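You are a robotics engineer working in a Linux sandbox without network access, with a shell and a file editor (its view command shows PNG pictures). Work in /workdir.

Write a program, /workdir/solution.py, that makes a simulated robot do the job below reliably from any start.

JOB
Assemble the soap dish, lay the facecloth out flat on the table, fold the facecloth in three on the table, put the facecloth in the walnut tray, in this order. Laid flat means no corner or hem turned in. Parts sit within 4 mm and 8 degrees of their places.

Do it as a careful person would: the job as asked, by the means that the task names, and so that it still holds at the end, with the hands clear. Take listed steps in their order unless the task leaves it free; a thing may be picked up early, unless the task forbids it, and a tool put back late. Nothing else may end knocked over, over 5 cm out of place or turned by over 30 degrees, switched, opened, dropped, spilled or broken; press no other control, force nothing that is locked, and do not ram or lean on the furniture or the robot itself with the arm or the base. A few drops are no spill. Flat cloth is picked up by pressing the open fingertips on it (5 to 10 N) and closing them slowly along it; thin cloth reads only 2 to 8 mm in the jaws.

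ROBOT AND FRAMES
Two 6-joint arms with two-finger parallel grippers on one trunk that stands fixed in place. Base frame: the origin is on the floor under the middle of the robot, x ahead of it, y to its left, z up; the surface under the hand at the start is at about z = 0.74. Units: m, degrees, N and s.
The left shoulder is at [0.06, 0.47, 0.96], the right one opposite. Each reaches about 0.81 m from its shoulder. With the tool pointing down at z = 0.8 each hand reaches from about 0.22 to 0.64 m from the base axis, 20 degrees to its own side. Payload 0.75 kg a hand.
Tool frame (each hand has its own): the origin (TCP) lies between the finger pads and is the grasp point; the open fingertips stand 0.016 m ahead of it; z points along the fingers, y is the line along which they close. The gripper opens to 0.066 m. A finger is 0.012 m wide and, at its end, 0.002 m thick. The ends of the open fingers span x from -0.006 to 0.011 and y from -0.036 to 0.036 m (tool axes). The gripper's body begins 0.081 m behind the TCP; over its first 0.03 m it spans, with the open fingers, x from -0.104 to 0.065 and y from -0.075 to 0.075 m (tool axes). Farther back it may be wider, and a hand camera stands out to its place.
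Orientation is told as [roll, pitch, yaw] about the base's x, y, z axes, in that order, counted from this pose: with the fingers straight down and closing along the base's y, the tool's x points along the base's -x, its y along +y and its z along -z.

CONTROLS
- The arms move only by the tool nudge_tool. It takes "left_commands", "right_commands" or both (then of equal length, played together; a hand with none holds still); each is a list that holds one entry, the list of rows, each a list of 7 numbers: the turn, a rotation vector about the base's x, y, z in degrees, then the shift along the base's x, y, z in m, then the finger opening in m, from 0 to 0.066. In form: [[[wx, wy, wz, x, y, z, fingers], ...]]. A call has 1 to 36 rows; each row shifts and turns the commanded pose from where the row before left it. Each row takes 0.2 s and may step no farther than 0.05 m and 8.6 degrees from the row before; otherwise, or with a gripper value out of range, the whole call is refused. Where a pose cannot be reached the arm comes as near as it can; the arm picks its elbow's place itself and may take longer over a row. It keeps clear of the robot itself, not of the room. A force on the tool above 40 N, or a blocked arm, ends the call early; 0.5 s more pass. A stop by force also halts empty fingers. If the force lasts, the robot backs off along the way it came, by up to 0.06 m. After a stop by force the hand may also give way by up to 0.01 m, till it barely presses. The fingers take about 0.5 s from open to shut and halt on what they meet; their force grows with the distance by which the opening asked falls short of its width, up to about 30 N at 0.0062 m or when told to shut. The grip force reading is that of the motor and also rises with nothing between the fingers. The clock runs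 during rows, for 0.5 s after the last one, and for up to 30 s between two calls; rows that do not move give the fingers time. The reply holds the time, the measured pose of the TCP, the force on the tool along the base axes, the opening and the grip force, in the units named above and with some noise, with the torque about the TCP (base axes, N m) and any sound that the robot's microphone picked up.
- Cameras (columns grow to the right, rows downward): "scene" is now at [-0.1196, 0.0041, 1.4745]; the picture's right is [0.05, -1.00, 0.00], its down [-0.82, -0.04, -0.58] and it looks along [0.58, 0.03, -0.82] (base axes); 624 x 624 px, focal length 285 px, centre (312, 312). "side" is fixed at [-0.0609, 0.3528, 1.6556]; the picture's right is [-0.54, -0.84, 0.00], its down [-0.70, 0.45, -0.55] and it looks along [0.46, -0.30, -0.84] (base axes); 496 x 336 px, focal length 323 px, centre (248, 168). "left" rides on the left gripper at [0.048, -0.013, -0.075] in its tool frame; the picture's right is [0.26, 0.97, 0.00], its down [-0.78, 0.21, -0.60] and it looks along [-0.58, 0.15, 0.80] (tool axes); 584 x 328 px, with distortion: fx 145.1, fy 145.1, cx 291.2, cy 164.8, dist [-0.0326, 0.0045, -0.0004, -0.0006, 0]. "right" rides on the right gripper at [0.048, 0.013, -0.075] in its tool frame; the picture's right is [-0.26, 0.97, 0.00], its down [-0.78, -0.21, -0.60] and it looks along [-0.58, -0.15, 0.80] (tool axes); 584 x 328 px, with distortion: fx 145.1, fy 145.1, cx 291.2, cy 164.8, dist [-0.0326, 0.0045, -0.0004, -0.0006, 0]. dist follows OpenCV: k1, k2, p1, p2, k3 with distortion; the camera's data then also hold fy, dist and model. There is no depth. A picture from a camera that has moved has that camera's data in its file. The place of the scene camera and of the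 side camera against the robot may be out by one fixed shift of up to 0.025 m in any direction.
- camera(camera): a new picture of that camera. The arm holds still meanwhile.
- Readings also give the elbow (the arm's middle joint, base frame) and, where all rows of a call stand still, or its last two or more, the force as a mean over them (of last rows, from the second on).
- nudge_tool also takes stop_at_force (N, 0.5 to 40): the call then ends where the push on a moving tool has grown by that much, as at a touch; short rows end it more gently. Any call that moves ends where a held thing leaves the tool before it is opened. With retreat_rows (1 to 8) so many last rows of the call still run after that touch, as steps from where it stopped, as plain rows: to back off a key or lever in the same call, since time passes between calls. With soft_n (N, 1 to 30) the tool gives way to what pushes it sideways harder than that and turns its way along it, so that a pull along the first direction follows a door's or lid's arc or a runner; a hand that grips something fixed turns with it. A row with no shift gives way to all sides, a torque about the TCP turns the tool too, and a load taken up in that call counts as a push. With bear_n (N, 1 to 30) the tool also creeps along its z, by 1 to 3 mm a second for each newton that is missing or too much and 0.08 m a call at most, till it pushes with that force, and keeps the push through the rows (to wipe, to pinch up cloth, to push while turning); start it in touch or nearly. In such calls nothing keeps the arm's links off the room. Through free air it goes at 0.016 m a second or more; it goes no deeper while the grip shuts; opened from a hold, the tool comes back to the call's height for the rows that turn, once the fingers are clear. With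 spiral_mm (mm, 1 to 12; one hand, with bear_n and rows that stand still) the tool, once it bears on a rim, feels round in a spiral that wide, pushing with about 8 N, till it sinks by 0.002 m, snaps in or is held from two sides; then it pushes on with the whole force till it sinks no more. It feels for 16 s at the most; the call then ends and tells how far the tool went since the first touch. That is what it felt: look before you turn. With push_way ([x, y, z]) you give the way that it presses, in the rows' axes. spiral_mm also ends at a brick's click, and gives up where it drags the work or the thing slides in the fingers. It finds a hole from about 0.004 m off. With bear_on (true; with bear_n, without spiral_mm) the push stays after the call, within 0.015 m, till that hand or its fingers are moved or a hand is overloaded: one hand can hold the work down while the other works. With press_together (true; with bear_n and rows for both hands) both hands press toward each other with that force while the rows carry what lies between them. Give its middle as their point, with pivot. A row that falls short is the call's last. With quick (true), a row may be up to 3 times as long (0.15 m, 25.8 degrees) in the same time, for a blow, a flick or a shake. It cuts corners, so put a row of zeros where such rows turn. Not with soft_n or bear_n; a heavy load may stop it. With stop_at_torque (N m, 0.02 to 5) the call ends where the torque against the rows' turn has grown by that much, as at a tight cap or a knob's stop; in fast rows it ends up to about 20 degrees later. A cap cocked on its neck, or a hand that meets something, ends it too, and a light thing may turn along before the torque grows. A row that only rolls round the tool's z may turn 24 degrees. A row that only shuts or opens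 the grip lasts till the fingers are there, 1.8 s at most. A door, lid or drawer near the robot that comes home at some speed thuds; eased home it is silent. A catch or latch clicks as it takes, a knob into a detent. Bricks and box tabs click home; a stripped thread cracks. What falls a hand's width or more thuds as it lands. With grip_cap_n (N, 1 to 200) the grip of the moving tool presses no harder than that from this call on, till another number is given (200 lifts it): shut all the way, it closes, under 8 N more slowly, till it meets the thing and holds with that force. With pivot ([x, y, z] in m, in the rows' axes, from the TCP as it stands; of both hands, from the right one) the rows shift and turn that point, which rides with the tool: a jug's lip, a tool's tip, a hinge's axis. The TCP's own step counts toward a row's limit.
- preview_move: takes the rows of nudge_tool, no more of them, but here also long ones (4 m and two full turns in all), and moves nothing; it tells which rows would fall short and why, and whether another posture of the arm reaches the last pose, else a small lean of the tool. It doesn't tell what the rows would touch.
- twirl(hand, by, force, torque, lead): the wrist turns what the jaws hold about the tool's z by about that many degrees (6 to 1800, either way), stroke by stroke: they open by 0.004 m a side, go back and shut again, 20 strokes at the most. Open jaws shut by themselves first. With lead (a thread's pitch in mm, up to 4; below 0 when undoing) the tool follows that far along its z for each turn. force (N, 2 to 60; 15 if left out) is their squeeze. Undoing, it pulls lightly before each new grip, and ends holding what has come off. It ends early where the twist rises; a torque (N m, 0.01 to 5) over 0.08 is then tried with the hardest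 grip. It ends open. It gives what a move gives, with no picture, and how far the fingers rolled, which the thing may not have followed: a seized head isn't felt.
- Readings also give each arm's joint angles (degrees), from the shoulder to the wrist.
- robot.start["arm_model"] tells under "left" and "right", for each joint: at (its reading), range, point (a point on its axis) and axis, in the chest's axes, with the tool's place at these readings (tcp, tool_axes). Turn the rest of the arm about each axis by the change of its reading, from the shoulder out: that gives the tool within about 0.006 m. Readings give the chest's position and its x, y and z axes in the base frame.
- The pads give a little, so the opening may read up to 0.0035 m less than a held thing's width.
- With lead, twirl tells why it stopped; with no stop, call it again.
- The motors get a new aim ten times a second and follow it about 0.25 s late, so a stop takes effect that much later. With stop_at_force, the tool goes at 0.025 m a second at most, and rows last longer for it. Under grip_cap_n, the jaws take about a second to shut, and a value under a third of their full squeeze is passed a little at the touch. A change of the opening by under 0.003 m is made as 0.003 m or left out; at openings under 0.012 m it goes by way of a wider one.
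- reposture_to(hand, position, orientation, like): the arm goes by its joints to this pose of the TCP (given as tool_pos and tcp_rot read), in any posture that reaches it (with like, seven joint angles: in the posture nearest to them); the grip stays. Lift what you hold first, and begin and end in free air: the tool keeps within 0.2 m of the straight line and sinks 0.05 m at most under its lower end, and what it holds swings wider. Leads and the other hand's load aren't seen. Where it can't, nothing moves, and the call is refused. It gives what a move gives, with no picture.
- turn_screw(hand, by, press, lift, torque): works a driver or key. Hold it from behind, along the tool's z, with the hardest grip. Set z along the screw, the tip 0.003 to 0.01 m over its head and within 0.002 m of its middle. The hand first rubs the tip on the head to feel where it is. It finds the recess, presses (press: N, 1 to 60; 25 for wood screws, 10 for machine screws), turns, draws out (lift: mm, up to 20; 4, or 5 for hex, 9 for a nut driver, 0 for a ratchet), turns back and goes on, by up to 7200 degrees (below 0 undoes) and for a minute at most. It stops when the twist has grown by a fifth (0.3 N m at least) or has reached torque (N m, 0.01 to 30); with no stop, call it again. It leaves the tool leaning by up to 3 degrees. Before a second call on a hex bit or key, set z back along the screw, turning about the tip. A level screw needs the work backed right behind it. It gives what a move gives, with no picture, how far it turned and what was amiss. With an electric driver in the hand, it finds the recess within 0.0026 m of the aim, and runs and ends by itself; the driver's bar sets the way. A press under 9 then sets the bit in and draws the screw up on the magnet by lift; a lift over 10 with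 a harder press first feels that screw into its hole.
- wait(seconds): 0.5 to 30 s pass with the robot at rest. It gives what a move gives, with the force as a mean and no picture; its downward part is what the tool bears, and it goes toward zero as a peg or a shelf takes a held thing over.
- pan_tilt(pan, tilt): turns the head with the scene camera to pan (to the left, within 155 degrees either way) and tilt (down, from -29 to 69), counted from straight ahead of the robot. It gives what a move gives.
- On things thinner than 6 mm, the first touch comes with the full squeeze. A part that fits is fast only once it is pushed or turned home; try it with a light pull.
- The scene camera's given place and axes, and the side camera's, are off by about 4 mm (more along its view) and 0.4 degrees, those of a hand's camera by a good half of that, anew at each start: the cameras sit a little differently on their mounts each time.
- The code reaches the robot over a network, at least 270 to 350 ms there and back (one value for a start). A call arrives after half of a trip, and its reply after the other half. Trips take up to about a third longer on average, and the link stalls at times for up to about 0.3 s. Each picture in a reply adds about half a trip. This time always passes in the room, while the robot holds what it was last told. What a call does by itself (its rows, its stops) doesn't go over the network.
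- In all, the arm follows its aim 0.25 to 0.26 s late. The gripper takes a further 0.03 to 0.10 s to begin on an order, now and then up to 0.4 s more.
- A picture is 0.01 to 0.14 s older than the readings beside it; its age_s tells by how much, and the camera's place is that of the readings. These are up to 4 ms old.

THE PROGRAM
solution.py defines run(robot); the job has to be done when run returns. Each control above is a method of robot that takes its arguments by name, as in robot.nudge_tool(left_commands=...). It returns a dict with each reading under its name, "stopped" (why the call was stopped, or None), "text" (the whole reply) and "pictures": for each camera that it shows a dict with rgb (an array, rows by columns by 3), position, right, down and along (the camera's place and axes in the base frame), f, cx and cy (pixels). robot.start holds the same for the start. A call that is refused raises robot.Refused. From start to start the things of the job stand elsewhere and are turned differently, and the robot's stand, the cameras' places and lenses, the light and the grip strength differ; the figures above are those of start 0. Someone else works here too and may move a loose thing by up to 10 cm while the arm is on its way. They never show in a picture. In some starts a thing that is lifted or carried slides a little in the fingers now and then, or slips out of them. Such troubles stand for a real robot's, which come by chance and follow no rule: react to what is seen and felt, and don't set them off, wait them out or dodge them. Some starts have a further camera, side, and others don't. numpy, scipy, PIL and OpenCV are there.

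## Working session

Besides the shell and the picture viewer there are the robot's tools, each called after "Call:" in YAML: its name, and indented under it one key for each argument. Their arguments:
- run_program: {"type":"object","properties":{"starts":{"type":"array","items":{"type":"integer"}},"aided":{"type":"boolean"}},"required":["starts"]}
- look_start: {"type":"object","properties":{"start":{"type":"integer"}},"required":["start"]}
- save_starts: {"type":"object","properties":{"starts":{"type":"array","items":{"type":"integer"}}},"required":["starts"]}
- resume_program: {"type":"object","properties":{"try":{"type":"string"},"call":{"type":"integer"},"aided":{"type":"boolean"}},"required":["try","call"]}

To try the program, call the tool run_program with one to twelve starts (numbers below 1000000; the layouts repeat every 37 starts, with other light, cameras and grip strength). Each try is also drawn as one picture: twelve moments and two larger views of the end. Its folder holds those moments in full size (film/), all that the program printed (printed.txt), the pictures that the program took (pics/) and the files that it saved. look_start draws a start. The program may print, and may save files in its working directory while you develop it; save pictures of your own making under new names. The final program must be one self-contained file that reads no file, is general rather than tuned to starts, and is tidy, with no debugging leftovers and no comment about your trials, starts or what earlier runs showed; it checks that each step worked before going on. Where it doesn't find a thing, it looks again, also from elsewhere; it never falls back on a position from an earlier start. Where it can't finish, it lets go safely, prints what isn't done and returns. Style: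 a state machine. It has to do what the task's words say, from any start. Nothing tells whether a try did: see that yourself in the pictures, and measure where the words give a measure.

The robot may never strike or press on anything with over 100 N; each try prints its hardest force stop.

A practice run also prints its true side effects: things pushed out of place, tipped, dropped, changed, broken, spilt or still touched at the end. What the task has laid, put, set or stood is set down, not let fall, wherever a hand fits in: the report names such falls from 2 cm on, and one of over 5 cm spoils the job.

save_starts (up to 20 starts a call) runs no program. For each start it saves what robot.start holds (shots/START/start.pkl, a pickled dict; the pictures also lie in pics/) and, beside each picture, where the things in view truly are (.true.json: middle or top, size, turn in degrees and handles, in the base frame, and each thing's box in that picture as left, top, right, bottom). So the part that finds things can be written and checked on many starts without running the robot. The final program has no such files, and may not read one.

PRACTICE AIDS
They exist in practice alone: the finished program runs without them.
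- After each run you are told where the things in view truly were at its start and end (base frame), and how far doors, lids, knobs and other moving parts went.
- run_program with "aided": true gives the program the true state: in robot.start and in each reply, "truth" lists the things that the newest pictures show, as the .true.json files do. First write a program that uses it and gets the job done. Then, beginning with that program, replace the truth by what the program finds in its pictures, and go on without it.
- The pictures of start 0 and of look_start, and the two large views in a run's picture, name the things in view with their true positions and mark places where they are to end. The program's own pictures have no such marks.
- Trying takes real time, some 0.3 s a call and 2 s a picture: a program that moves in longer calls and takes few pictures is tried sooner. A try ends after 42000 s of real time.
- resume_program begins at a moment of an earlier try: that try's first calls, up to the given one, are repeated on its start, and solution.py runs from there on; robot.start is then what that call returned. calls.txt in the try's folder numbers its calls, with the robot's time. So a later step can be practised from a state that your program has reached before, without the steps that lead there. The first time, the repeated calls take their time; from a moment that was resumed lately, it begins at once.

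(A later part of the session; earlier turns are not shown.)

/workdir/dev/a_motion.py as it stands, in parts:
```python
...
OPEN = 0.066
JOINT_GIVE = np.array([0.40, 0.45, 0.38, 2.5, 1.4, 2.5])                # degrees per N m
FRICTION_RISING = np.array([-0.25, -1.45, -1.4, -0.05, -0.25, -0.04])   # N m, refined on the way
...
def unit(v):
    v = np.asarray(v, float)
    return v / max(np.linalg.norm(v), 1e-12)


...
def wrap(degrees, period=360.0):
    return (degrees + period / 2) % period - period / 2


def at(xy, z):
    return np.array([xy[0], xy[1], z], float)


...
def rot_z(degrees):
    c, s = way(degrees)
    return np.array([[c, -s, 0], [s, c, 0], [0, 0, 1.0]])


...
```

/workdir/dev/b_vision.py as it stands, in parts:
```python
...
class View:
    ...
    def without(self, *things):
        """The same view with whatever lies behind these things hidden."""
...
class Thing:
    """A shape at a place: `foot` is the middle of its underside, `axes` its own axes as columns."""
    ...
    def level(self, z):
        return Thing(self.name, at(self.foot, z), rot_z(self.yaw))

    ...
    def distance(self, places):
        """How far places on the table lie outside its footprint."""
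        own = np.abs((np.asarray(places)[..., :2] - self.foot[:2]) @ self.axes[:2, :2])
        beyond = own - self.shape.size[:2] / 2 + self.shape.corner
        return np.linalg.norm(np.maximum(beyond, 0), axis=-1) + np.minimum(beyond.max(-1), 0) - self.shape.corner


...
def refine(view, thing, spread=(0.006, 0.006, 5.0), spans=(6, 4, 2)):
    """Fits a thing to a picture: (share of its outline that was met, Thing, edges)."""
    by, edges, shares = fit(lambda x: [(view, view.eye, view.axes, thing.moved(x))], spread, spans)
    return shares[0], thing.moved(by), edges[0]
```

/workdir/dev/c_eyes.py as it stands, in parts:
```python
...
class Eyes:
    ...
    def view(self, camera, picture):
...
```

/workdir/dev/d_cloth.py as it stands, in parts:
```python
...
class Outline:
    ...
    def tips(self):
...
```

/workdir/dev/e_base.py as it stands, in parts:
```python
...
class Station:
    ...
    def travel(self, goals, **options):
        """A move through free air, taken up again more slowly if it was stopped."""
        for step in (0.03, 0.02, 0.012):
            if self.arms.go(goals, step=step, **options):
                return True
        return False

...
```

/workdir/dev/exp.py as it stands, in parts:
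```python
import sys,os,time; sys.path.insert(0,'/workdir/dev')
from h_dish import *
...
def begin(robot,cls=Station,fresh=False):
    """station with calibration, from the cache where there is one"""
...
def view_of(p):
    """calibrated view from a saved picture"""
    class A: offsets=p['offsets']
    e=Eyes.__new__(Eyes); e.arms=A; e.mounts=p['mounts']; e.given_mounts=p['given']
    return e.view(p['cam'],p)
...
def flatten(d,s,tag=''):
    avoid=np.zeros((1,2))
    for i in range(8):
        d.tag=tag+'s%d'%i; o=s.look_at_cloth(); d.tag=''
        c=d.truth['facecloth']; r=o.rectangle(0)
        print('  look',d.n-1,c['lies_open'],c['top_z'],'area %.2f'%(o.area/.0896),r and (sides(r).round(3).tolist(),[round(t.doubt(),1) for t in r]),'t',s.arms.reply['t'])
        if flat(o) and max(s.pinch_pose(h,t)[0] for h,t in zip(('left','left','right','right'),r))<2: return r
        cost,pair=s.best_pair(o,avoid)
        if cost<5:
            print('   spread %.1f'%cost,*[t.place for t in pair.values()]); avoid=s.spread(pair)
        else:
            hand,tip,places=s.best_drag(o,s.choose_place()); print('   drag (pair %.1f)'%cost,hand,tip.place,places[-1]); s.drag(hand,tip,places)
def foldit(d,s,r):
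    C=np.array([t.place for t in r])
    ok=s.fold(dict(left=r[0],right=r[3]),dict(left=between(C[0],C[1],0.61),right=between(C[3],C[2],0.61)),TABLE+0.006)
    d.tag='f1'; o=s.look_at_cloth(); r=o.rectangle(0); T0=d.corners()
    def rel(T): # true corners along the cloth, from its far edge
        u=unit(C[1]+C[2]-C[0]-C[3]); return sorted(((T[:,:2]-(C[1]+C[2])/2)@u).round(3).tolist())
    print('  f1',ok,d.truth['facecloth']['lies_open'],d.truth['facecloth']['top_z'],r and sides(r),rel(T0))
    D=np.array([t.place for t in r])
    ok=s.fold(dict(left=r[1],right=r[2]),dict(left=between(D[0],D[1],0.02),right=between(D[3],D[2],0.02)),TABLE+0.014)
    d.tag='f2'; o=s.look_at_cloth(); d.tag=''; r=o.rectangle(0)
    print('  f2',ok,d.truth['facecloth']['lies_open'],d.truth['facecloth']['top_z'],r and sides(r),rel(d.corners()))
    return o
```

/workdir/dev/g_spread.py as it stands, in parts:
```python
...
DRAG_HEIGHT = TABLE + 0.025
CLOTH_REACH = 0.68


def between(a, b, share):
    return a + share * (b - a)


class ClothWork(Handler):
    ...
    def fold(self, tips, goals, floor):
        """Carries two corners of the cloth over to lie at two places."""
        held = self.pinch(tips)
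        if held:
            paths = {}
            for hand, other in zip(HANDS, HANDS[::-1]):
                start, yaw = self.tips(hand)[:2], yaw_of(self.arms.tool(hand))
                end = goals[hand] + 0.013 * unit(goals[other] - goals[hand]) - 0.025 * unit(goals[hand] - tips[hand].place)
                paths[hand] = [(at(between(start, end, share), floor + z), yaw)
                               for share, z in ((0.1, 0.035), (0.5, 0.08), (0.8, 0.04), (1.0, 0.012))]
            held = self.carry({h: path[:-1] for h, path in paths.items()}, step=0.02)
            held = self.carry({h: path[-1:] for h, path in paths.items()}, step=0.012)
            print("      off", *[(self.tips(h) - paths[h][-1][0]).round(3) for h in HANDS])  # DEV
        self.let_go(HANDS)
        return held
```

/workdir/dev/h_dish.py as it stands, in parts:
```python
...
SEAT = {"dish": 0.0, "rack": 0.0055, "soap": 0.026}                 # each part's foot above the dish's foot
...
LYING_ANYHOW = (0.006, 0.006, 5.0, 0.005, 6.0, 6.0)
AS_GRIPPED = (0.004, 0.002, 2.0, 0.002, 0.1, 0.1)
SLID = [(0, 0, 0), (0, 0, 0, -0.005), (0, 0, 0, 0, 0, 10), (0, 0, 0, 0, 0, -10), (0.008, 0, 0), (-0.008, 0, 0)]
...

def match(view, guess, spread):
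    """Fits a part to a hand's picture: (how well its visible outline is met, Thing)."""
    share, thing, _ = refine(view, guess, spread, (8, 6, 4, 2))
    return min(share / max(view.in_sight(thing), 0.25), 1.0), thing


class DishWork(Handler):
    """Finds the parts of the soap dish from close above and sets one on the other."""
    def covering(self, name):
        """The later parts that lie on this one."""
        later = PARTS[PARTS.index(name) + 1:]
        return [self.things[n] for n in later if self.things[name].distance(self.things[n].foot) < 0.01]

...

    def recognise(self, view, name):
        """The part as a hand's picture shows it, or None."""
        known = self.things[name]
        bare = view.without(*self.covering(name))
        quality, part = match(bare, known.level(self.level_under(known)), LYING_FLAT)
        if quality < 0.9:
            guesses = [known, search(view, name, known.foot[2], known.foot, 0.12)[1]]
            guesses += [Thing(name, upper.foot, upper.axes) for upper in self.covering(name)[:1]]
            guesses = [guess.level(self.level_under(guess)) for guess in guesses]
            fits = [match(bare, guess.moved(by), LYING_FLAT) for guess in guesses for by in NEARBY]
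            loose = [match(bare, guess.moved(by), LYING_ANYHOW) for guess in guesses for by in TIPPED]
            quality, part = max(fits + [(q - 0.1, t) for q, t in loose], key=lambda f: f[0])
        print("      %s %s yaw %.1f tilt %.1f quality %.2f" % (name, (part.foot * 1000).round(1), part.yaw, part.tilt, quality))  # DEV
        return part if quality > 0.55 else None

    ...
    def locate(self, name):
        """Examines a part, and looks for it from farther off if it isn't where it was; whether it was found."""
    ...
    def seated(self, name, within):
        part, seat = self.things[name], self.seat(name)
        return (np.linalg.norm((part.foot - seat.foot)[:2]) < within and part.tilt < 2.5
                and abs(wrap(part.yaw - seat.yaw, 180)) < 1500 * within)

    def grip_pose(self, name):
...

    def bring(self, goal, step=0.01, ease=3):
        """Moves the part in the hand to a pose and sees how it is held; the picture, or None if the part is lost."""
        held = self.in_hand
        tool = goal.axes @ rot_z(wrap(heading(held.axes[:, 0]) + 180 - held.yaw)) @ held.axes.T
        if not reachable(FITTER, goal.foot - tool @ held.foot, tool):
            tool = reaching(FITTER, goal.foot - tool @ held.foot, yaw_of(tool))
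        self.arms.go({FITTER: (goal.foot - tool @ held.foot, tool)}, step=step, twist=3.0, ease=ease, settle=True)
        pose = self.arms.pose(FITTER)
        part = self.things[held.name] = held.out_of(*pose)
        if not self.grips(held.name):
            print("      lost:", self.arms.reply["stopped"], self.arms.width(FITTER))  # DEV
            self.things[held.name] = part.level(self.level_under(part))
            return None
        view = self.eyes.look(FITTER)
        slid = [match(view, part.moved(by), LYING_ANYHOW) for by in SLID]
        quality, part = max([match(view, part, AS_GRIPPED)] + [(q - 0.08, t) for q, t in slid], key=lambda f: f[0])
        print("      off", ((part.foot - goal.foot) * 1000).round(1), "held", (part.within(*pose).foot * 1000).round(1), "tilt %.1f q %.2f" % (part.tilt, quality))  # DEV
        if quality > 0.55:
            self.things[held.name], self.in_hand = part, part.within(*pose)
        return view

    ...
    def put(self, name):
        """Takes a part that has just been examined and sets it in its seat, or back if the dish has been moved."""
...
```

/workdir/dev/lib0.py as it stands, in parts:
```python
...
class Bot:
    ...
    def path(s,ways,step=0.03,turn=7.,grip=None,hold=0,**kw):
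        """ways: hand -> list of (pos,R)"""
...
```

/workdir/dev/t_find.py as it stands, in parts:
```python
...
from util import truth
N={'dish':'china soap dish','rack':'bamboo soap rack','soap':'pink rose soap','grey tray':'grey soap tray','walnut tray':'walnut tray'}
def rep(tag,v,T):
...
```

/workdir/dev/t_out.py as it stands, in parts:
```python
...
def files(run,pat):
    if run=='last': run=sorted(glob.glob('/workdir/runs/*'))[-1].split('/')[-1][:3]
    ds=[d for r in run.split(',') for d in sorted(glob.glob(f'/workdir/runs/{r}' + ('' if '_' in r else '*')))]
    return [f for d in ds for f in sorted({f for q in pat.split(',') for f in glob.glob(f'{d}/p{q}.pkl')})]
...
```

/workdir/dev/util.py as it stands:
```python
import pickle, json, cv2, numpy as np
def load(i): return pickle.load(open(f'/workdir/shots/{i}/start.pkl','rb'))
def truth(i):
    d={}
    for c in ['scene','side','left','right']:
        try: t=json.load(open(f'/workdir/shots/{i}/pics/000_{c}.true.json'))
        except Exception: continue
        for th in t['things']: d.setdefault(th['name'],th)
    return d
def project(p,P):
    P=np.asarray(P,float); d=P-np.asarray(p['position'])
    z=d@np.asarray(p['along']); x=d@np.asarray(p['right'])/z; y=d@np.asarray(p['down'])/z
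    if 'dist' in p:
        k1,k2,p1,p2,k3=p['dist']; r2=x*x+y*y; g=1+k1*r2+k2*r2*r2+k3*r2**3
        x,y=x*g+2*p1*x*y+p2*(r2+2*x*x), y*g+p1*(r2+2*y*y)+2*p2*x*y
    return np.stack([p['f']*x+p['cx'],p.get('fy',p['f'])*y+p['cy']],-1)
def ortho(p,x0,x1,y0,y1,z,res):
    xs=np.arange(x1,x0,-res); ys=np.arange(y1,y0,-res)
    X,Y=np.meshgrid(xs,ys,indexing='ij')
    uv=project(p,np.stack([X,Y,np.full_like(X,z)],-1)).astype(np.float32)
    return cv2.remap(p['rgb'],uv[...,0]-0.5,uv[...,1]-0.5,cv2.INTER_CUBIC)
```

View /workdir/view/s.png

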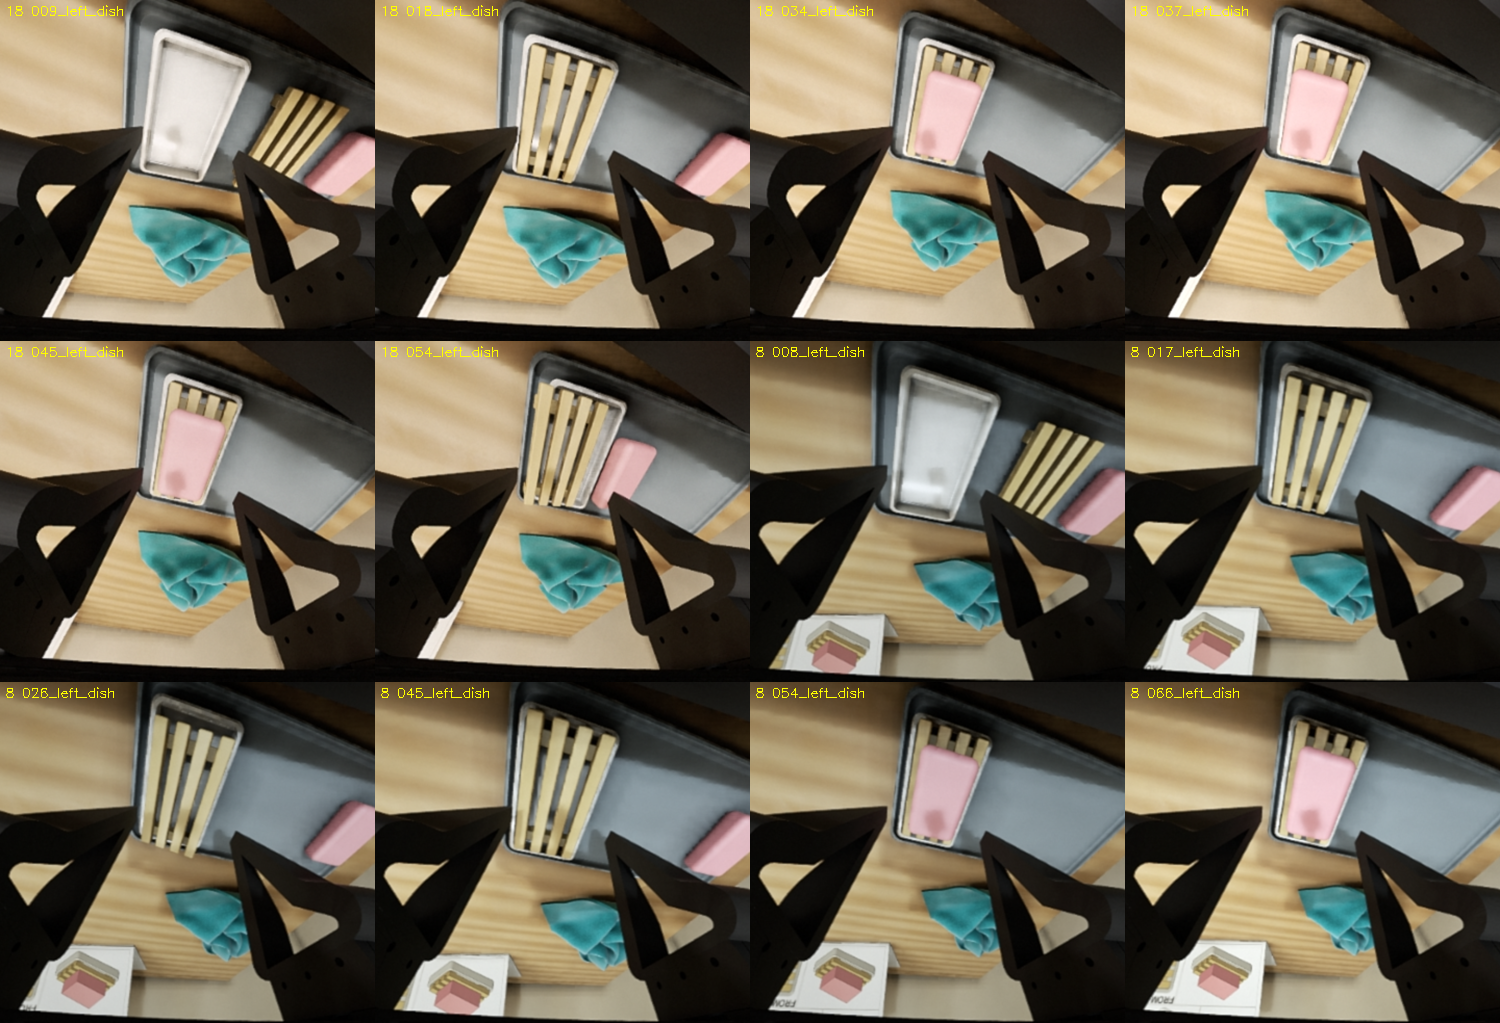

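```bash
cd /workdir; python3 - <<'E'
import re
p='dev/h_dish.py'; s=open(p).read()
s=s.replace('''def match(view, guess, spread):
    """Fits a part to a hand's picture: (how well its visible outline is met, Thing)."""
    share, thing, _ = refine(view, guess, spread, (8, 6, 4, 2))''','''def match(view, guess, spread, spans=(8, 6, 4, 2)):
    """Fits a part to a hand's picture: (how well its visible outline is met, Thing)."""
    share, thing, _ = refine(view, guess, spread, spans)''')
s=s.replace('''AS_GRIPPED =''','''ROUND_THE_RACK = (0.001, 0.0006, 0.6)
AS_GRIPPED =''')
s=s.replace('''    def recognise(self, view, name):
        """The part as a hand's picture shows it, or None."""
        known = self.things[name]
        bare = view.without(*self.covering(name))
''','''    def rack_is_in(self):
        """Whether the rack lies level at the height that it has only between the walls of the dish."""
        dish, rack = self.things["dish"], self.things["rack"]
        return dish.distance(rack.foot) < -0.015 and rack.tilt < 2.5 and abs(rack.foot[2] - dish.foot[2] - SEAT["rack"]) < 0.0045

    def recognise(self, view, name):
        """The part as a hand's picture shows it, or None."""
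        known = self.things[name]
        bare = view.without(*self.covering(name))
        if name == "dish" and self.rack_is_in():
            rack = self.things["rack"]
            quality, part = match(bare, Thing(name, at(rack.foot, known.foot[2]), rot_z(rack.yaw)), ROUND_THE_RACK, (3, 2, 2))
            print("      dish round rack %s yaw %.1f quality %.2f" % ((part.foot * 1000).round(1), part.yaw, quality))  # DEV
            if quality > 0.3:
                return part.level(known.foot[2])
''')
s=s.replace('''        part, seat = self.things[name], self.seat(name)
        return (np.linalg.norm((part.foot - seat.foot)[:2]) < within and part.tilt < 2.5
                and abs(wrap(part.yaw - seat.yaw, 180)) < 1500 * within)
''','''        """Whether a part sits in its place, the soap so near to the middles of both the rack and the dish."""
        part, seat = self.things[name], self.seat(name)
        if name == "rack":
            return self.rack_is_in() and np.linalg.norm((part.foot - seat.foot)[:2]) < 0.004
        off = max(np.linalg.norm((part.foot - self.things[under].foot)[:2]) for under in ("rack", "dish"))
        return off < within and part.tilt < 3 and abs(wrap(part.yaw - seat.yaw, 180)) < 5
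''')
s=s.replace("def bring(self, goal, step=0.01, ease=3):","def bring(self, goal, step=0.01, ease=3):")
s=s.replace("step=step, twist=3.0, ease=ease, settle=True)","step=step, twist=3.0, ease=ease, settle=True, free=ease == 1)")
open(p,'w').write(s)
p='dev/a_motion.py'; s=open(p).read()
s=s.replace("[0.40, 0.45, 0.38, 2.5, 1.4, 2.5]","[0.40, 0.47, 0.24, 2.5, 1.15, 2.5]")
open(p,'w').write(s)
E
cat > /tmp/a.py <<'E'
import sys,glob,io,contextlib; sys.path.insert(0,'/workdir/dev')
from exp import *
from t_out import files
NAMES=dict(dish='china soap dish',rack='bamboo soap rack',soap='pink rose soap')
for f in files('029','*_dish'):
    p=pickle.load(open(f,'rb')); v=view_of(p)
    s=DishWork.__new__(DishWork); s.things=dict(p['things']); T={n:p['truth'][NAMES[n]] for n in PARTS}
    if abs(T['rack']['centre'][1]-T['dish']['centre'][1])>0.03: continue
    buf=io.StringIO()
    with contextlib.redirect_stdout(buf):
        for t in ([s.things['dish']]+s.covering('dish'))[::-1]:
            r=s.recognise(v,t.name)
            if r: s.things[t.name]=r
    print(f[14:-14],' | '.join('%s true %s seen %s'%(n,(np.subtract(T[n]['centre'],T['dish']['centre'])*1000).round()[:2],((s.things[n].foot-s.things['dish'].foot)*1000).round(1)) for n in ('rack','soap')), buf.getvalue().split('\n')[-2][-13:], s.seated('rack',0),s.seated('soap',0.003))
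E
python3 /tmp/a.py
```

```text
029_start18/p018 rack true [-1.  0.] seen [-0.6  0.3  6.3] | soap true [-23. 188.] seen [-23.8 189.6  -0.2]  quality 0.96 True False
029_start18/p034 rack true [-1.  0.] seen [-0.6 -0.1  5.7] | soap true [-2.  1.] seen [-2.3  1.2 26.2]  quality 0.94 True True
029_start18/p037 rack true [ 0. -1.] seen [-0.5 -0.1  5.9] | soap true [ 1. -5.] seen [ 0.8 -4.4 25.9]  quality 0.85 True False
029_start18/p045 rack true [ 0. -1.] seen [-0.5 -0.3  5.9] | soap true [ 0. -2.] seen [-0.1 -1.  25.8]  quality 0.83 True True
029_start18/p054 rack true [  2. -14.] seen [  2.3 -15.7  13.2] | soap true [-3. 58.] seen [-2.4 54.8  8. ]  quality 0.94 False False
029_start2/p027 rack true [-3.  1.] seen [2.2 0.7 6. ] | soap true [ -6. 190.] seen [ -1.  189.7   0.5]  quality 0.93 True False
029_start2/p041 rack true [-1.  1.] seen [-1.3  0.7  6. ] | soap true [ -6. 192.] seen [ -6.2 191.6  -0. ]  quality 0.97 True False
029_start2/p049 rack true [-1.  1.] seen [-1.4  0.4  5.7] | soap true [-1.  0.] seen [-1.1 -0.5 25.7]  quality 0.97 True True
029_start27/p017 rack true [-1.  1.] seen [-0.5  0.8  6.5] | soap true [-14. 188.] seen [-16.4 188.4   1. ]  quality 0.97 True False
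029_start27/p034 rack true [-1.  1.] seen [-0.6  0.3  5.2] | soap true [ 0. -4.] seen [ 0.4 -4.2 25.7]  quality 1.00 True False
029_start27/p046 rack true [-1.  1.] seen [-0.7  0.2  5.4] | soap true [0. 0.] seen [ 0.1  0.3 25.8]  quality 1.00 True True
029_start34/p027 rack true [ 1. -1.] seen [ 1.5 -0.6  5.9] | soap true [-16. 184.] seen [-16.7 185.6   0.5]  quality 0.96 True False
029_start34/p035 rack true [ 1. -1.] seen [ 1.3 -0.5  5.7] | soap true [ 1. -1.] seen [ 1.1 -0.6 25.8]  quality 0.95 True True
029_start36/p017 rack true [-1.  0.] seen [-0.9  0.6  6.9] | soap true [ 13. 177.] seen [ 11.7 178.5   0. ]  quality 0.91 True False
029_start36/p029 rack true [-1.  1.] seen [-1.   0.6  5.9] | soap true [-1. -1.] seen [ 0.1 -0.2 26. ]  quality 1.00 True True
029_start8/p017 rack true [2. 0.] seen [0.5 0.4 6.6] | soap true [ 15. 191.] seen [ 15.6 192.4   0.9]  quality 0.91 True False
029_start8/p026 rack true [ 6. -1.] seen [ 5.5  1.3 10.7] | soap true [ 14. 196.] seen [ 15.1 197.4  -0.3]  quality 0.97 False False
029_start8/p045 rack true [-3.  1.] seen [-2.   0.3  5. ] | soap true [ 14. 199.] seen [ 16.9 200.8  -0.3]  quality 1.00 True False
029_start8/p054 rack true [-3.  1.] seen [-1.9  0.4  5.3] | soap true [-4.  1.] seen [-3.   1.2 25.8]  quality 1.00 True False
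029_start8/p066 rack true [-3.  1.] seen [-1.9  0.4  5.3] | soap true [-4.  1.] seen [-3.1  1.4 25.9]  quality 1.00 True False
```

```bash
cd /workdir; python3 - <<'E'
p='dev/h_dish.py'; s=open(p).read()
s=s.replace('''            rack = self.things["rack"]
            quality, part = match(bare, Thing(name, at(rack.foot, known.foot[2]), rot_z(rack.yaw)), ROUND_THE_RACK, (3, 2, 2))
''','''            rack = self.things["rack"].level(known.foot[2])
            guesses = [Thing(name, rack.foot + along * rack.axes[:, 0], rack.axes) for along in (0, 0.0025, -0.0025)]
            fits = [match(bare, guess, ROUND_THE_RACK, (3, 2, 2)) for guess in guesses]
            print("      ", [(round(q, 2), round((t.foot - rack.foot)[0] * 1000, 1)) for q, t in fits], round((known.foot - rack.foot)[0] * 1000, 1))  # DEV
            quality, part = max(fits, key=lambda f: f[0] - 20 * np.linalg.norm(f[1].foot - known.foot))
''')
open(p,'w').write(s)
E
sed -i "s/buf.getvalue().split('.n')\[-2\]\[-13:\]/buf.getvalue().split('\\\\n')[-3].replace('np.float64','')/" /tmp/a.py; python3 /tmp/a.py | cut -c1-230
```

```text
029_start18/p018 rack true [-1.  0.] seen [-0.6  0.3  6.3] | soap true [-23. 188.] seen [-23.8 189.6  -0.2]        [((0.96), (0.6)), ((0.73), (2.0)), ((0.58), (-2.3))] 0.5 True False
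029_start18/p034 rack true [-1.  0.] seen [-0.6 -0.1  5.7] | soap true [-2.  1.] seen [-2.3  1.2 26.2]        [((0.94), (0.6)), ((0.82), (1.5)), ((0.59), (-2.1))] 0.6 True True
029_start18/p037 rack true [ 0. -1.] seen [-0.5 -0.1  5.9] | soap true [ 1. -5.] seen [ 0.8 -4.4 25.9]        [((0.85), (0.5)), ((0.66), (1.6)), ((0.54), (-0.8))] 0.8 True False
029_start18/p045 rack true [ 0. -1.] seen [-0.5 -0.3  5.9] | soap true [ 0. -2.] seen [-0.1 -1.  25.8]        [((0.83), (0.5)), ((0.83), (1.1)), ((0.58), (-0.4))] 0.1 True True
029_start18/p054 rack true [  2. -14.] seen [  2.3 -15.7  13.2] | soap true [-3. 58.] seen [-2.4 54.8  8. ]       rack [269.6  43.9 759.2] yaw 7.3 tilt 14.6 quality 0.82 False False
029_start2/p027 rack true [-3.  1.] seen [-2.9  0.5  6. ] | soap true [ -6. 190.] seen [ -6.2 189.6   0.5]        [((0.93), (-2.2)), ((1.0), (2.9)), ((1.0), (-2.6))] 2.8 True False
029_start2/p041 rack true [-1.  1.] seen [-1.5  0.7  6. ] | soap true [ -6. 192.] seen [ -6.4 191.6  -0. ]        [((0.97), (1.3)), ((1.0), (1.5)), ((1.0), (-3.6))] 1.3 True False
029_start2/p049 rack true [-1.  1.] seen [-1.7  0.3  5.7] | soap true [-1.  0.] seen [-1.3 -0.5 25.7]        [((0.97), (1.4)), ((1.0), (1.7)), ((1.0), (-3.7))] 1.4 True True
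029_start27/p017 rack true [-1.  1.] seen [-0.7  0.7  6.5] | soap true [-14. 188.] seen [-16.6 188.3   1. ]        [((0.97), (0.5)), ((1.0), (0.7)), ((0.68), (-2.3))] 1.4 True False
029_start27/p034 rack true [-1.  1.] seen [-1.   0.2  5.2] | soap true [ 0. -4.] seen [ 0.1 -4.3 25.7]        [((1.0), (0.6)), ((1.0), (1.0)), ((0.62), (-0.0))] 1.0 True False
029_start27/p046 rack true [-1.  1.] seen [-0.7  0.2  5.4] | soap true [0. 0.] seen [ 0.1  0.3 25.8]        [((1.0), (0.7)), ((1.0), (1.0)), ((0.72), (-0.1))] 0.8 True True
029_start34/p027 rack true [ 1. -1.] seen [ 1.7 -0.6  5.9] | soap true [-16. 184.] seen [-16.5 185.6   0.5]        [((0.96), (-1.5)), ((0.7), (2.6)), ((0.98), (-1.7))] -2.6 True False
029_start34/p035 rack true [ 1. -1.] seen [ 1.5 -0.6  5.7] | soap true [ 1. -1.] seen [ 1.3 -0.6 25.8]        [((0.95), (-1.3)), ((0.69), (2.6)), ((0.97), (-1.5))] -0.7 True True
029_start36/p017 rack true [-1.  0.] seen [-1.1  0.6  6.9] | soap true [ 13. 177.] seen [ 11.6 178.4   0. ]        [((0.91), (0.9)), ((0.91), (1.1)), ((0.85), (-3.8))] 1.1 True False
029_start36/p029 rack true [-1.  1.] seen [-1.3  0.5  5.9] | soap true [-1. -1.] seen [-0.1 -0.3 26. ]        [((1.0), (1.0)), ((1.0), (1.3)), ((1.0), (-3.7))] 1.4 True True
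029_start8/p017 rack true [2. 0.] seen [1.9 0.3 6.6] | soap true [ 15. 191.] seen [ 17.1 192.3   0.9]        [((0.91), (-0.5)), ((0.77), (2.9)), ((0.97), (-1.9))] -0.6 True False
029_start8/p026 rack true [ 6. -1.] seen [ 5.5  1.3 10.7] | soap true [ 14. 196.] seen [ 15.1 197.4  -0.3]       rack [267.  143.1 757. ] yaw -4.6 tilt 10.3 quality 0.87 False False
029_start8/p045 rack true [-3.  1.] seen [-2.1  0.4  5. ] | soap true [ 14. 199.] seen [ 16.7 200.9  -0.3]        [((1.0), (2.0)), ((1.0), (2.1)), ((0.61), (-2.4))] 3.8 True False
029_start8/p054 rack true [-3.  1.] seen [-2.2  0.4  5.3] | soap true [-4.  1.] seen [-3.2  1.3 25.8]        [((1.0), (1.9)), ((1.0), (2.2)), ((0.69), (-2.5))] 2.1 True False
029_start8/p066 rack true [-3.  1.] seen [-2.2  0.4  5.3] | soap true [-4.  1.] seen [-3.4  1.4 25.9]        [((1.0), (1.9)), ((1.0), (2.2)), ((0.7), (-2.5))] 2.4 True False
```

```bash
cd /workdir; cat >> dev/exp.py <<'E'
import contextlib, traceback
SUMMARY=[]
def note(*a):
    print(*a); SUMMARY.append(' '.join(map(str,a)))
def quiet(f):
    def run(robot):
        with open('log.txt','w') as fh, contextlib.redirect_stdout(fh):
            try: f(robot)
            except Exception: note(traceback.format_exc()[-900:])
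        print(*SUMMARY,sep='\n')
    return run
E
cat > solution.py <<'E'
import sys; sys.path.insert(0,'/workdir/dev')
from exp import *
NAMES=dict(dish='china soap dish',rack='bamboo soap rack',soap='pink rose soap')
@quiet
def run(robot):
    d,s=begin(robot,DishWork); A=s.arms; H='left'
    def rel():
        T={n:d.truth[NAMES[n]] for n in PARTS}
        return ' | '.join('%s %s %s %s seen %s'%(n,(np.subtract(T[n]['centre'],T['dish']['centre'])*1000).round(),wrap(T[n]['yaw']-T['dish']['yaw'],180),T[n]['tilt'],((s.things[n].foot-s.things['dish'].foot)*1000).round(1)) for n in ('rack','soap'))
    s.travel(ASIDE); tries=0
    for i in range(7):
        d.tag='dish'; ok=s.locate('dish')
        todo=[n for n in ('rack','soap') if not s.seated(n,0.003+0.0003*min(tries,2))]
        (note if i else print)(ok,todo,A.reply['t'],rel())
        if not todo or not ok: break
        d.tag=todo[0]; tries+=todo[0]=='soap' and s.covering('rack')!=[]
        if s.locate(todo[0]): s.put(todo[0])
    pickle.dump(LOG,open('log.pkl','wb'))
E
```

```text
(no output)
```

Call:
run_program:
  starts: [18,8,27,6,3,4]
  aided: true

```text
start 18: the program ran to its end; ended at 92 s after 65 calls; force stops 0; side effects: none; picture: runs/030_start18/film.png
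truly, at the start (base frame, m): china soap dish middle [0.264, 0.059, 0.755], turned 7.0 degrees; bamboo soap rack middle [0.252, 0.158, 0.756], turned 7.0 degrees; pink rose soap middle [0.241, 0.246, 0.758], turned 7.0 degrees; facecloth middle [0.494, 0.168, 0.757], its own corners [[0.607, 0.157, 0.744], [0.498, 0.213, 0.743], [0.438, 0.293, 0.772], [0.414, 0.03, 0.743]], 38% lying open; table top [0.538, -0.279, 0.74], turned 90.0 degrees; walnut tray top [0.396, -0.516, 0.746], turned 92.0 degrees; grey soap tray middle [0.253, 0.147, 0.746], turned -83.0 degrees
truly, at the end (base frame, m): china soap dish middle [0.265, 0.057, 0.755], turned 7.0 degrees; bamboo soap rack middle [0.264, 0.056, 0.762], turned 7.0 degrees; pink rose soap middle [0.264, 0.056, 0.785], turned 7.0 degrees; facecloth middle [0.494, 0.168, 0.757], its own corners [[0.607, 0.157, 0.744], [0.498, 0.213, 0.743], [0.438, 0.293, 0.772], [0.414, 0.03, 0.743]], 38% lying open; table top [0.538, -0.279, 0.74], turned 90.0 degrees; walnut tray top [0.396, -0.516, 0.746], turned 92.0 degrees; grey soap tray middle [0.253, 0.146, 0.746], turned -83.0 degrees; walnut tray middle [0.396, -0.516, 0.753], turned -88.0 degrees
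True ['soap'] 53.5 rack [-1. -1.  7.] 0.0 0 seen [-0.9 -0.5  6.6] | soap [-24. 189.   3.] 0.0 0 seen [-24.3 190.3  -0.1]
True [] 91.4 rack [-1. -1.  7.] 0.0 0 seen [-1.3 -0.7  6. ] | soap [-1. -1. 30.] 0.0 0 seen [-0.6 -0.7 25.8]

start 8: the program ran to its end; ended at 116 s after 81 calls; force stops 0; side effects: none; picture: runs/030_start8/film.png
truly, at the start (base frame, m): china soap dish middle [0.255, 0.154, 0.755], turned -5.0 degrees; bamboo soap rack middle [0.263, 0.254, 0.756], turned -5.0 degrees; pink rose soap middle [0.27, 0.342, 0.758], turned -5.0 degrees; facecloth middle [0.506, 0.29, 0.757], its own corners [[0.621, 0.295, 0.744], [0.508, 0.332, 0.743], [0.512, 0.355, 0.762], [0.431, 0.147, 0.743]], 35% lying open; table top [0.538, -0.178, 0.74], turned 90.0 degrees; walnut tray top [0.395, -0.378, 0.746], turned 88.0 degrees; grey soap tray middle [0.262, 0.242, 0.746], turned -95.0 degrees; walnut tray middle [0.395, -0.378, 0.753], turned -92.0 degrees
truly, at the end (base frame, m): china soap dish middle [0.255, 0.151, 0.755], turned -4.0 degrees; bamboo soap rack middle [0.256, 0.152, 0.762], turned -4.0 degrees; pink rose soap middle [0.254, 0.151, 0.785], turned -5.0 degrees; facecloth middle [0.506, 0.29, 0.757], its own corners [[0.621, 0.295, 0.744], [0.508, 0.332, 0.743], [0.512, 0.355, 0.762], [0.431, 0.147, 0.743]], 35% lying open; table top [0.538, -0.178, 0.74], turned 90.0 degrees; walnut tray top [0.395, -0.378, 0.746], turned 88.0 degrees; grey soap tray middle [0.262, 0.242, 0.746], turned -95.0 degrees
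True ['rack', 'soap'] 34.1 rack [11. 99.  1.] 1.0 0 seen [10.1 97.   0.7] | soap [ 15. 188.   3.] 0.0 0 seen [ 15.7 188.8   0.7]
True ['soap'] 76.5 rack [1. 1. 7.] 0.0 0 seen [1.6 0.7 6.6] | soap [ 15. 191.   3.] -1.0 0 seen [ 17.4 191.9   0.7]
True [] 115.6 rack [1. 1. 7.] 0.0 0 seen [1.6 0.5 6.4] | soap [-1.  0. 30.] -1.0 0 seen [-0.6  0.3 26. ]

start 27: the program ran to its end; ended at 92 s after 65 calls; force stops 0; side effects: none; picture: runs/030_start27/film.png
truly, at the start (base frame, m): china soap dish middle [0.257, 0.184, 0.755], turned 4.0 degrees; bamboo soap rack middle [0.25, 0.284, 0.756], turned 4.0 degrees; pink rose soap middle [0.243, 0.371, 0.758], turned 4.0 degrees; facecloth middle [0.517, 0.257, 0.76], its own corners [[0.614, 0.28, 0.756], [0.512, 0.312, 0.743], [0.532, 0.344, 0.766], [0.456, 0.144, 0.743]], 28% lying open; table top [0.538, -0.178, 0.74], turned 90.0 degrees; walnut tray top [0.4, -0.416, 0.746], turned 66.0 degrees; grey soap tray middle [0.251, 0.272, 0.746], turned -86.0 degrees; walnut tray middle [0.4, -0.416, 0.753], turned -114.0 degrees
truly, at the end (base frame, m): china soap dish middle [0.257, 0.182, 0.755], turned 5.0 degrees; bamboo soap rack middle [0.259, 0.181, 0.762], turned 5.0 degrees; pink rose soap middle [0.257, 0.181, 0.785], turned 5.0 degrees; facecloth middle [0.517, 0.257, 0.76], its own corners [[0.614, 0.28, 0.756], [0.512, 0.312, 0.743], [0.532, 0.344, 0.766], [0.456, 0.144, 0.743]], 28% lying open; table top [0.538, -0.178, 0.74], turned 90.0 degrees; walnut tray top [0.4, -0.416, 0.746], turned 66.0 degrees; grey soap tray middle [0.251, 0.272, 0.746], turned -86.0 degrees; walnut tray middle [0.4, -0.416, 0.753], turned -114.0 degrees
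True ['soap'] 52.8 rack [ 2. -1.  7.] 0.0 0 seen [ 0.7 -0.2  6.3] | soap [-14. 189.   3.] -1.0 0 seen [-17.5 189.7   0.9]
True [] 91.2 rack [ 2. -1.  7.] 0.0 0 seen [ 0.9 -0.2  6.5] | soap [ 0. -1. 30.] 0.0 0 seen [-0.9 -0.  26.3]

start 6: the program ran to its end; ended at 88 s after 65 calls; force stops 0; side effects: none; picture: runs/030_start6/film.png
truly, at the start (base frame, m): china soap dish middle [0.294, 0.104, 0.755], turned -7.0 degrees; bamboo soap rack middle [0.307, 0.203, 0.756], turned -7.0 degrees; pink rose soap middle [0.296, 0.29, 0.758], turned 129.0 degrees; facecloth middle [0.548, 0.168, 0.758], its own corners [[0.664, 0.18, 0.746], [0.544, 0.222, 0.743], [0.546, 0.239, 0.763], [0.504, 0.015, 0.743]], 34% lying open; table top [0.588, -0.229, 0.74], turned 90.0 degrees; walnut tray top [0.411, -0.438, 0.746], turned 76.0 degrees; grey soap tray middle [0.305, 0.192, 0.746], turned -97.0 degrees; walnut tray middle [0.411, -0.438, 0.753], turned -104.0 degrees
truly, at the end (base frame, m): china soap dish middle [0.294, 0.102, 0.755], turned -7.0 degrees; bamboo soap rack middle [0.294, 0.102, 0.762], turned -7.0 degrees; pink rose soap middle [0.293, 0.101, 0.785], turned 174.0 degrees; facecloth middle [0.548, 0.168, 0.758], its own corners [[0.664, 0.18, 0.746], [0.544, 0.222, 0.743], [0.546, 0.239, 0.763], [0.504, 0.015, 0.743]], 34% lying open; table top [0.588, -0.229, 0.74], turned 90.0 degrees; walnut tray top [0.411, -0.438, 0.746], turned 76.0 degrees; grey soap tray middle [0.305, 0.192, 0.746], turned -97.0 degrees; walnut tray middle [0.411, -0.438, 0.753], turned -104.0 degrees
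True ['soap'] 50.8 rack [0. 0. 7.] 0.0 0 seen [0.  0.2 6.6] | soap [  2. 188.   3.] -44.0 0 seen [  2.8 189.9  -0.2]
True [] 87.7 rack [0. 0. 7.] 0.0 0 seen [0.  0.  6.3] | soap [-1. -1. 30.] 1.0 0 seen [-0.4  0.1 26.2]

start 3: the program ran to its end; ended at 93 s after 65 calls; force stops 0; side effects: none; picture: runs/030_start3/film.png
truly, at the start (base frame, m): china soap dish middle [0.289, 0.099, 0.755], turned 3.0 degrees; bamboo soap rack middle [0.283, 0.199, 0.756], turned 3.0 degrees; pink rose soap middle [0.278, 0.287, 0.758], turned 3.0 degrees; facecloth middle [0.533, 0.24, 0.757], its own corners [[0.652, 0.215, 0.747], [0.547, 0.288, 0.743], [0.497, 0.37, 0.764], [0.451, 0.122, 0.743]], 38% lying open; table top [0.588, -0.229, 0.74], turned 90.0 degrees; walnut tray top [0.397, -0.441, 0.746], turned 69.0 degrees; grey soap tray middle [0.284, 0.187, 0.746], turned -87.0 degrees
truly, at the end (base frame, m): china soap dish middle [0.289, 0.101, 0.755], turned 3.0 degrees; bamboo soap rack middle [0.289, 0.1, 0.762], turned 3.0 degrees; pink rose soap middle [0.289, 0.099, 0.785], turned 3.0 degrees; facecloth middle [0.533, 0.24, 0.757], its own corners [[0.652, 0.215, 0.747], [0.547, 0.288, 0.743], [0.497, 0.37, 0.764], [0.451, 0.122, 0.743]], 38% lying open; table top [0.588, -0.229, 0.74], turned 90.0 degrees; walnut tray top [0.397, -0.441, 0.746], turned 69.0 degrees; grey soap tray middle [0.284, 0.187, 0.746], turned -87.0 degrees; walnut tray middle [0.397, -0.441, 0.753], turned -111.0 degrees
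True ['soap'] 53.9 rack [ 0. -1.  7.] 0.0 0 seen [ 0.6 -0.4  6. ] | soap [-11. 186.   3.] 0.0 0 seen [-11.7 187.9   0.5]
True [] 92.4 rack [ 0. -1.  7.] 0.0 0 seen [ 0.4 -0.5  6.1] | soap [ 0. -2. 30.] 0.0 0 seen [ 0.7 -1.2 25.9]

start 4: the program ran to its end; ended at 88 s after 65 calls; force stops 0; side effects: none; picture: runs/030_start4/film.png
truly, at the start (base frame, m): china soap dish middle [0.298, 0.232, 0.755], turned -4.0 degrees; bamboo soap rack middle [0.305, 0.331, 0.756], turned -4.0 degrees; pink rose soap middle [0.311, 0.419, 0.758], turned -4.0 degrees; facecloth middle [0.539, 0.309, 0.757], its own corners [[0.655, 0.307, 0.746], [0.544, 0.357, 0.743], [0.537, 0.38, 0.762], [0.458, 0.172, 0.744]], 36% lying open; table top [0.588, -0.129, 0.74], turned 90.0 degrees; walnut tray top [0.412, -0.357, 0.746], turned 89.0 degrees; grey soap tray middle [0.304, 0.319, 0.746], turned -94.0 degrees; walnut tray middle [0.412, -0.357, 0.753], turned -91.0 degrees
truly, at the end (base frame, m): china soap dish middle [0.298, 0.23, 0.755], turned -4.0 degrees; bamboo soap rack middle [0.298, 0.229, 0.762], turned -4.0 degrees; pink rose soap middle [0.3, 0.228, 0.785], turned -4.0 degrees; facecloth middle [0.539, 0.309, 0.757], its own corners [[0.655, 0.307, 0.746], [0.544, 0.357, 0.743], [0.537, 0.38, 0.762], [0.458, 0.172, 0.744]], 36% lying open; table top [0.588, -0.129, 0.74], turned 90.0 degrees; walnut tray top [0.412, -0.357, 0.746], turned 89.0 degrees; grey soap tray middle [0.304, 0.319, 0.746], turned -94.0 degrees
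True ['soap'] 50.9 rack [ 0. -1.  7.] 0.0 0 seen [-0.5 -0.4  6.2] | soap [ 13. 189.   3.] 0.0 0 seen [ 13.4 190.6   0.6]
True [] 87.3 rack [ 0. -1.  7.] 0.0 0 seen [-0.5 -0.2  5.8] | soap [ 2. -2. 30.] 0.0 0 seen [ 1.7 -1.9 26.1]
```

```bash
cd /workdir; python3 - <<'E'
p='dev/g_spread.py'; s=open(p).read()
s=s.replace("- 0.025 * unit(goals[hand] - tips[hand].place)","- FLOP * unit(goals[hand] - tips[hand].place)")
s=s.replace("CLOTH_REACH = 0.68\n","CLOTH_REACH = 0.68\nFLOP = 0.042                    # how far ahead of the fingers a carried corner comes to lie\n")
open(p,'w').write(s)
p='dev/exp.py'; s=open(p).read()
s=s.replace("between(C[0],C[1],0.61),right=between(C[3],C[2],0.61)","between(C[0],C[1],0.635),right=between(C[3],C[2],0.635)")
s=s.replace("between(D[0],D[1],0.02),right=between(D[3],D[2],0.02)","between(D[0],D[1],0.04),right=between(D[3],D[2],0.04)")
s=s.replace("print('  look'","note('  look'").replace("print('   spread","note('   spread").replace("print('   drag","note('   drag").replace("print('  f1'","note('  f1'").replace("print('  f2'","note('  f2'")
s=s.replace("if cost<5:","if cost<4.5:")
open(p,'w').write(s)
E
cat > solution.py <<'E'
import sys; sys.path.insert(0,'/workdir/dev')
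from exp import *
@quiet
def run(robot):
    d,s=begin(robot,ClothWork)
    r=flatten(d,s)
    if r: foldit(d,s,r)
E
```

```text
(no output)
```

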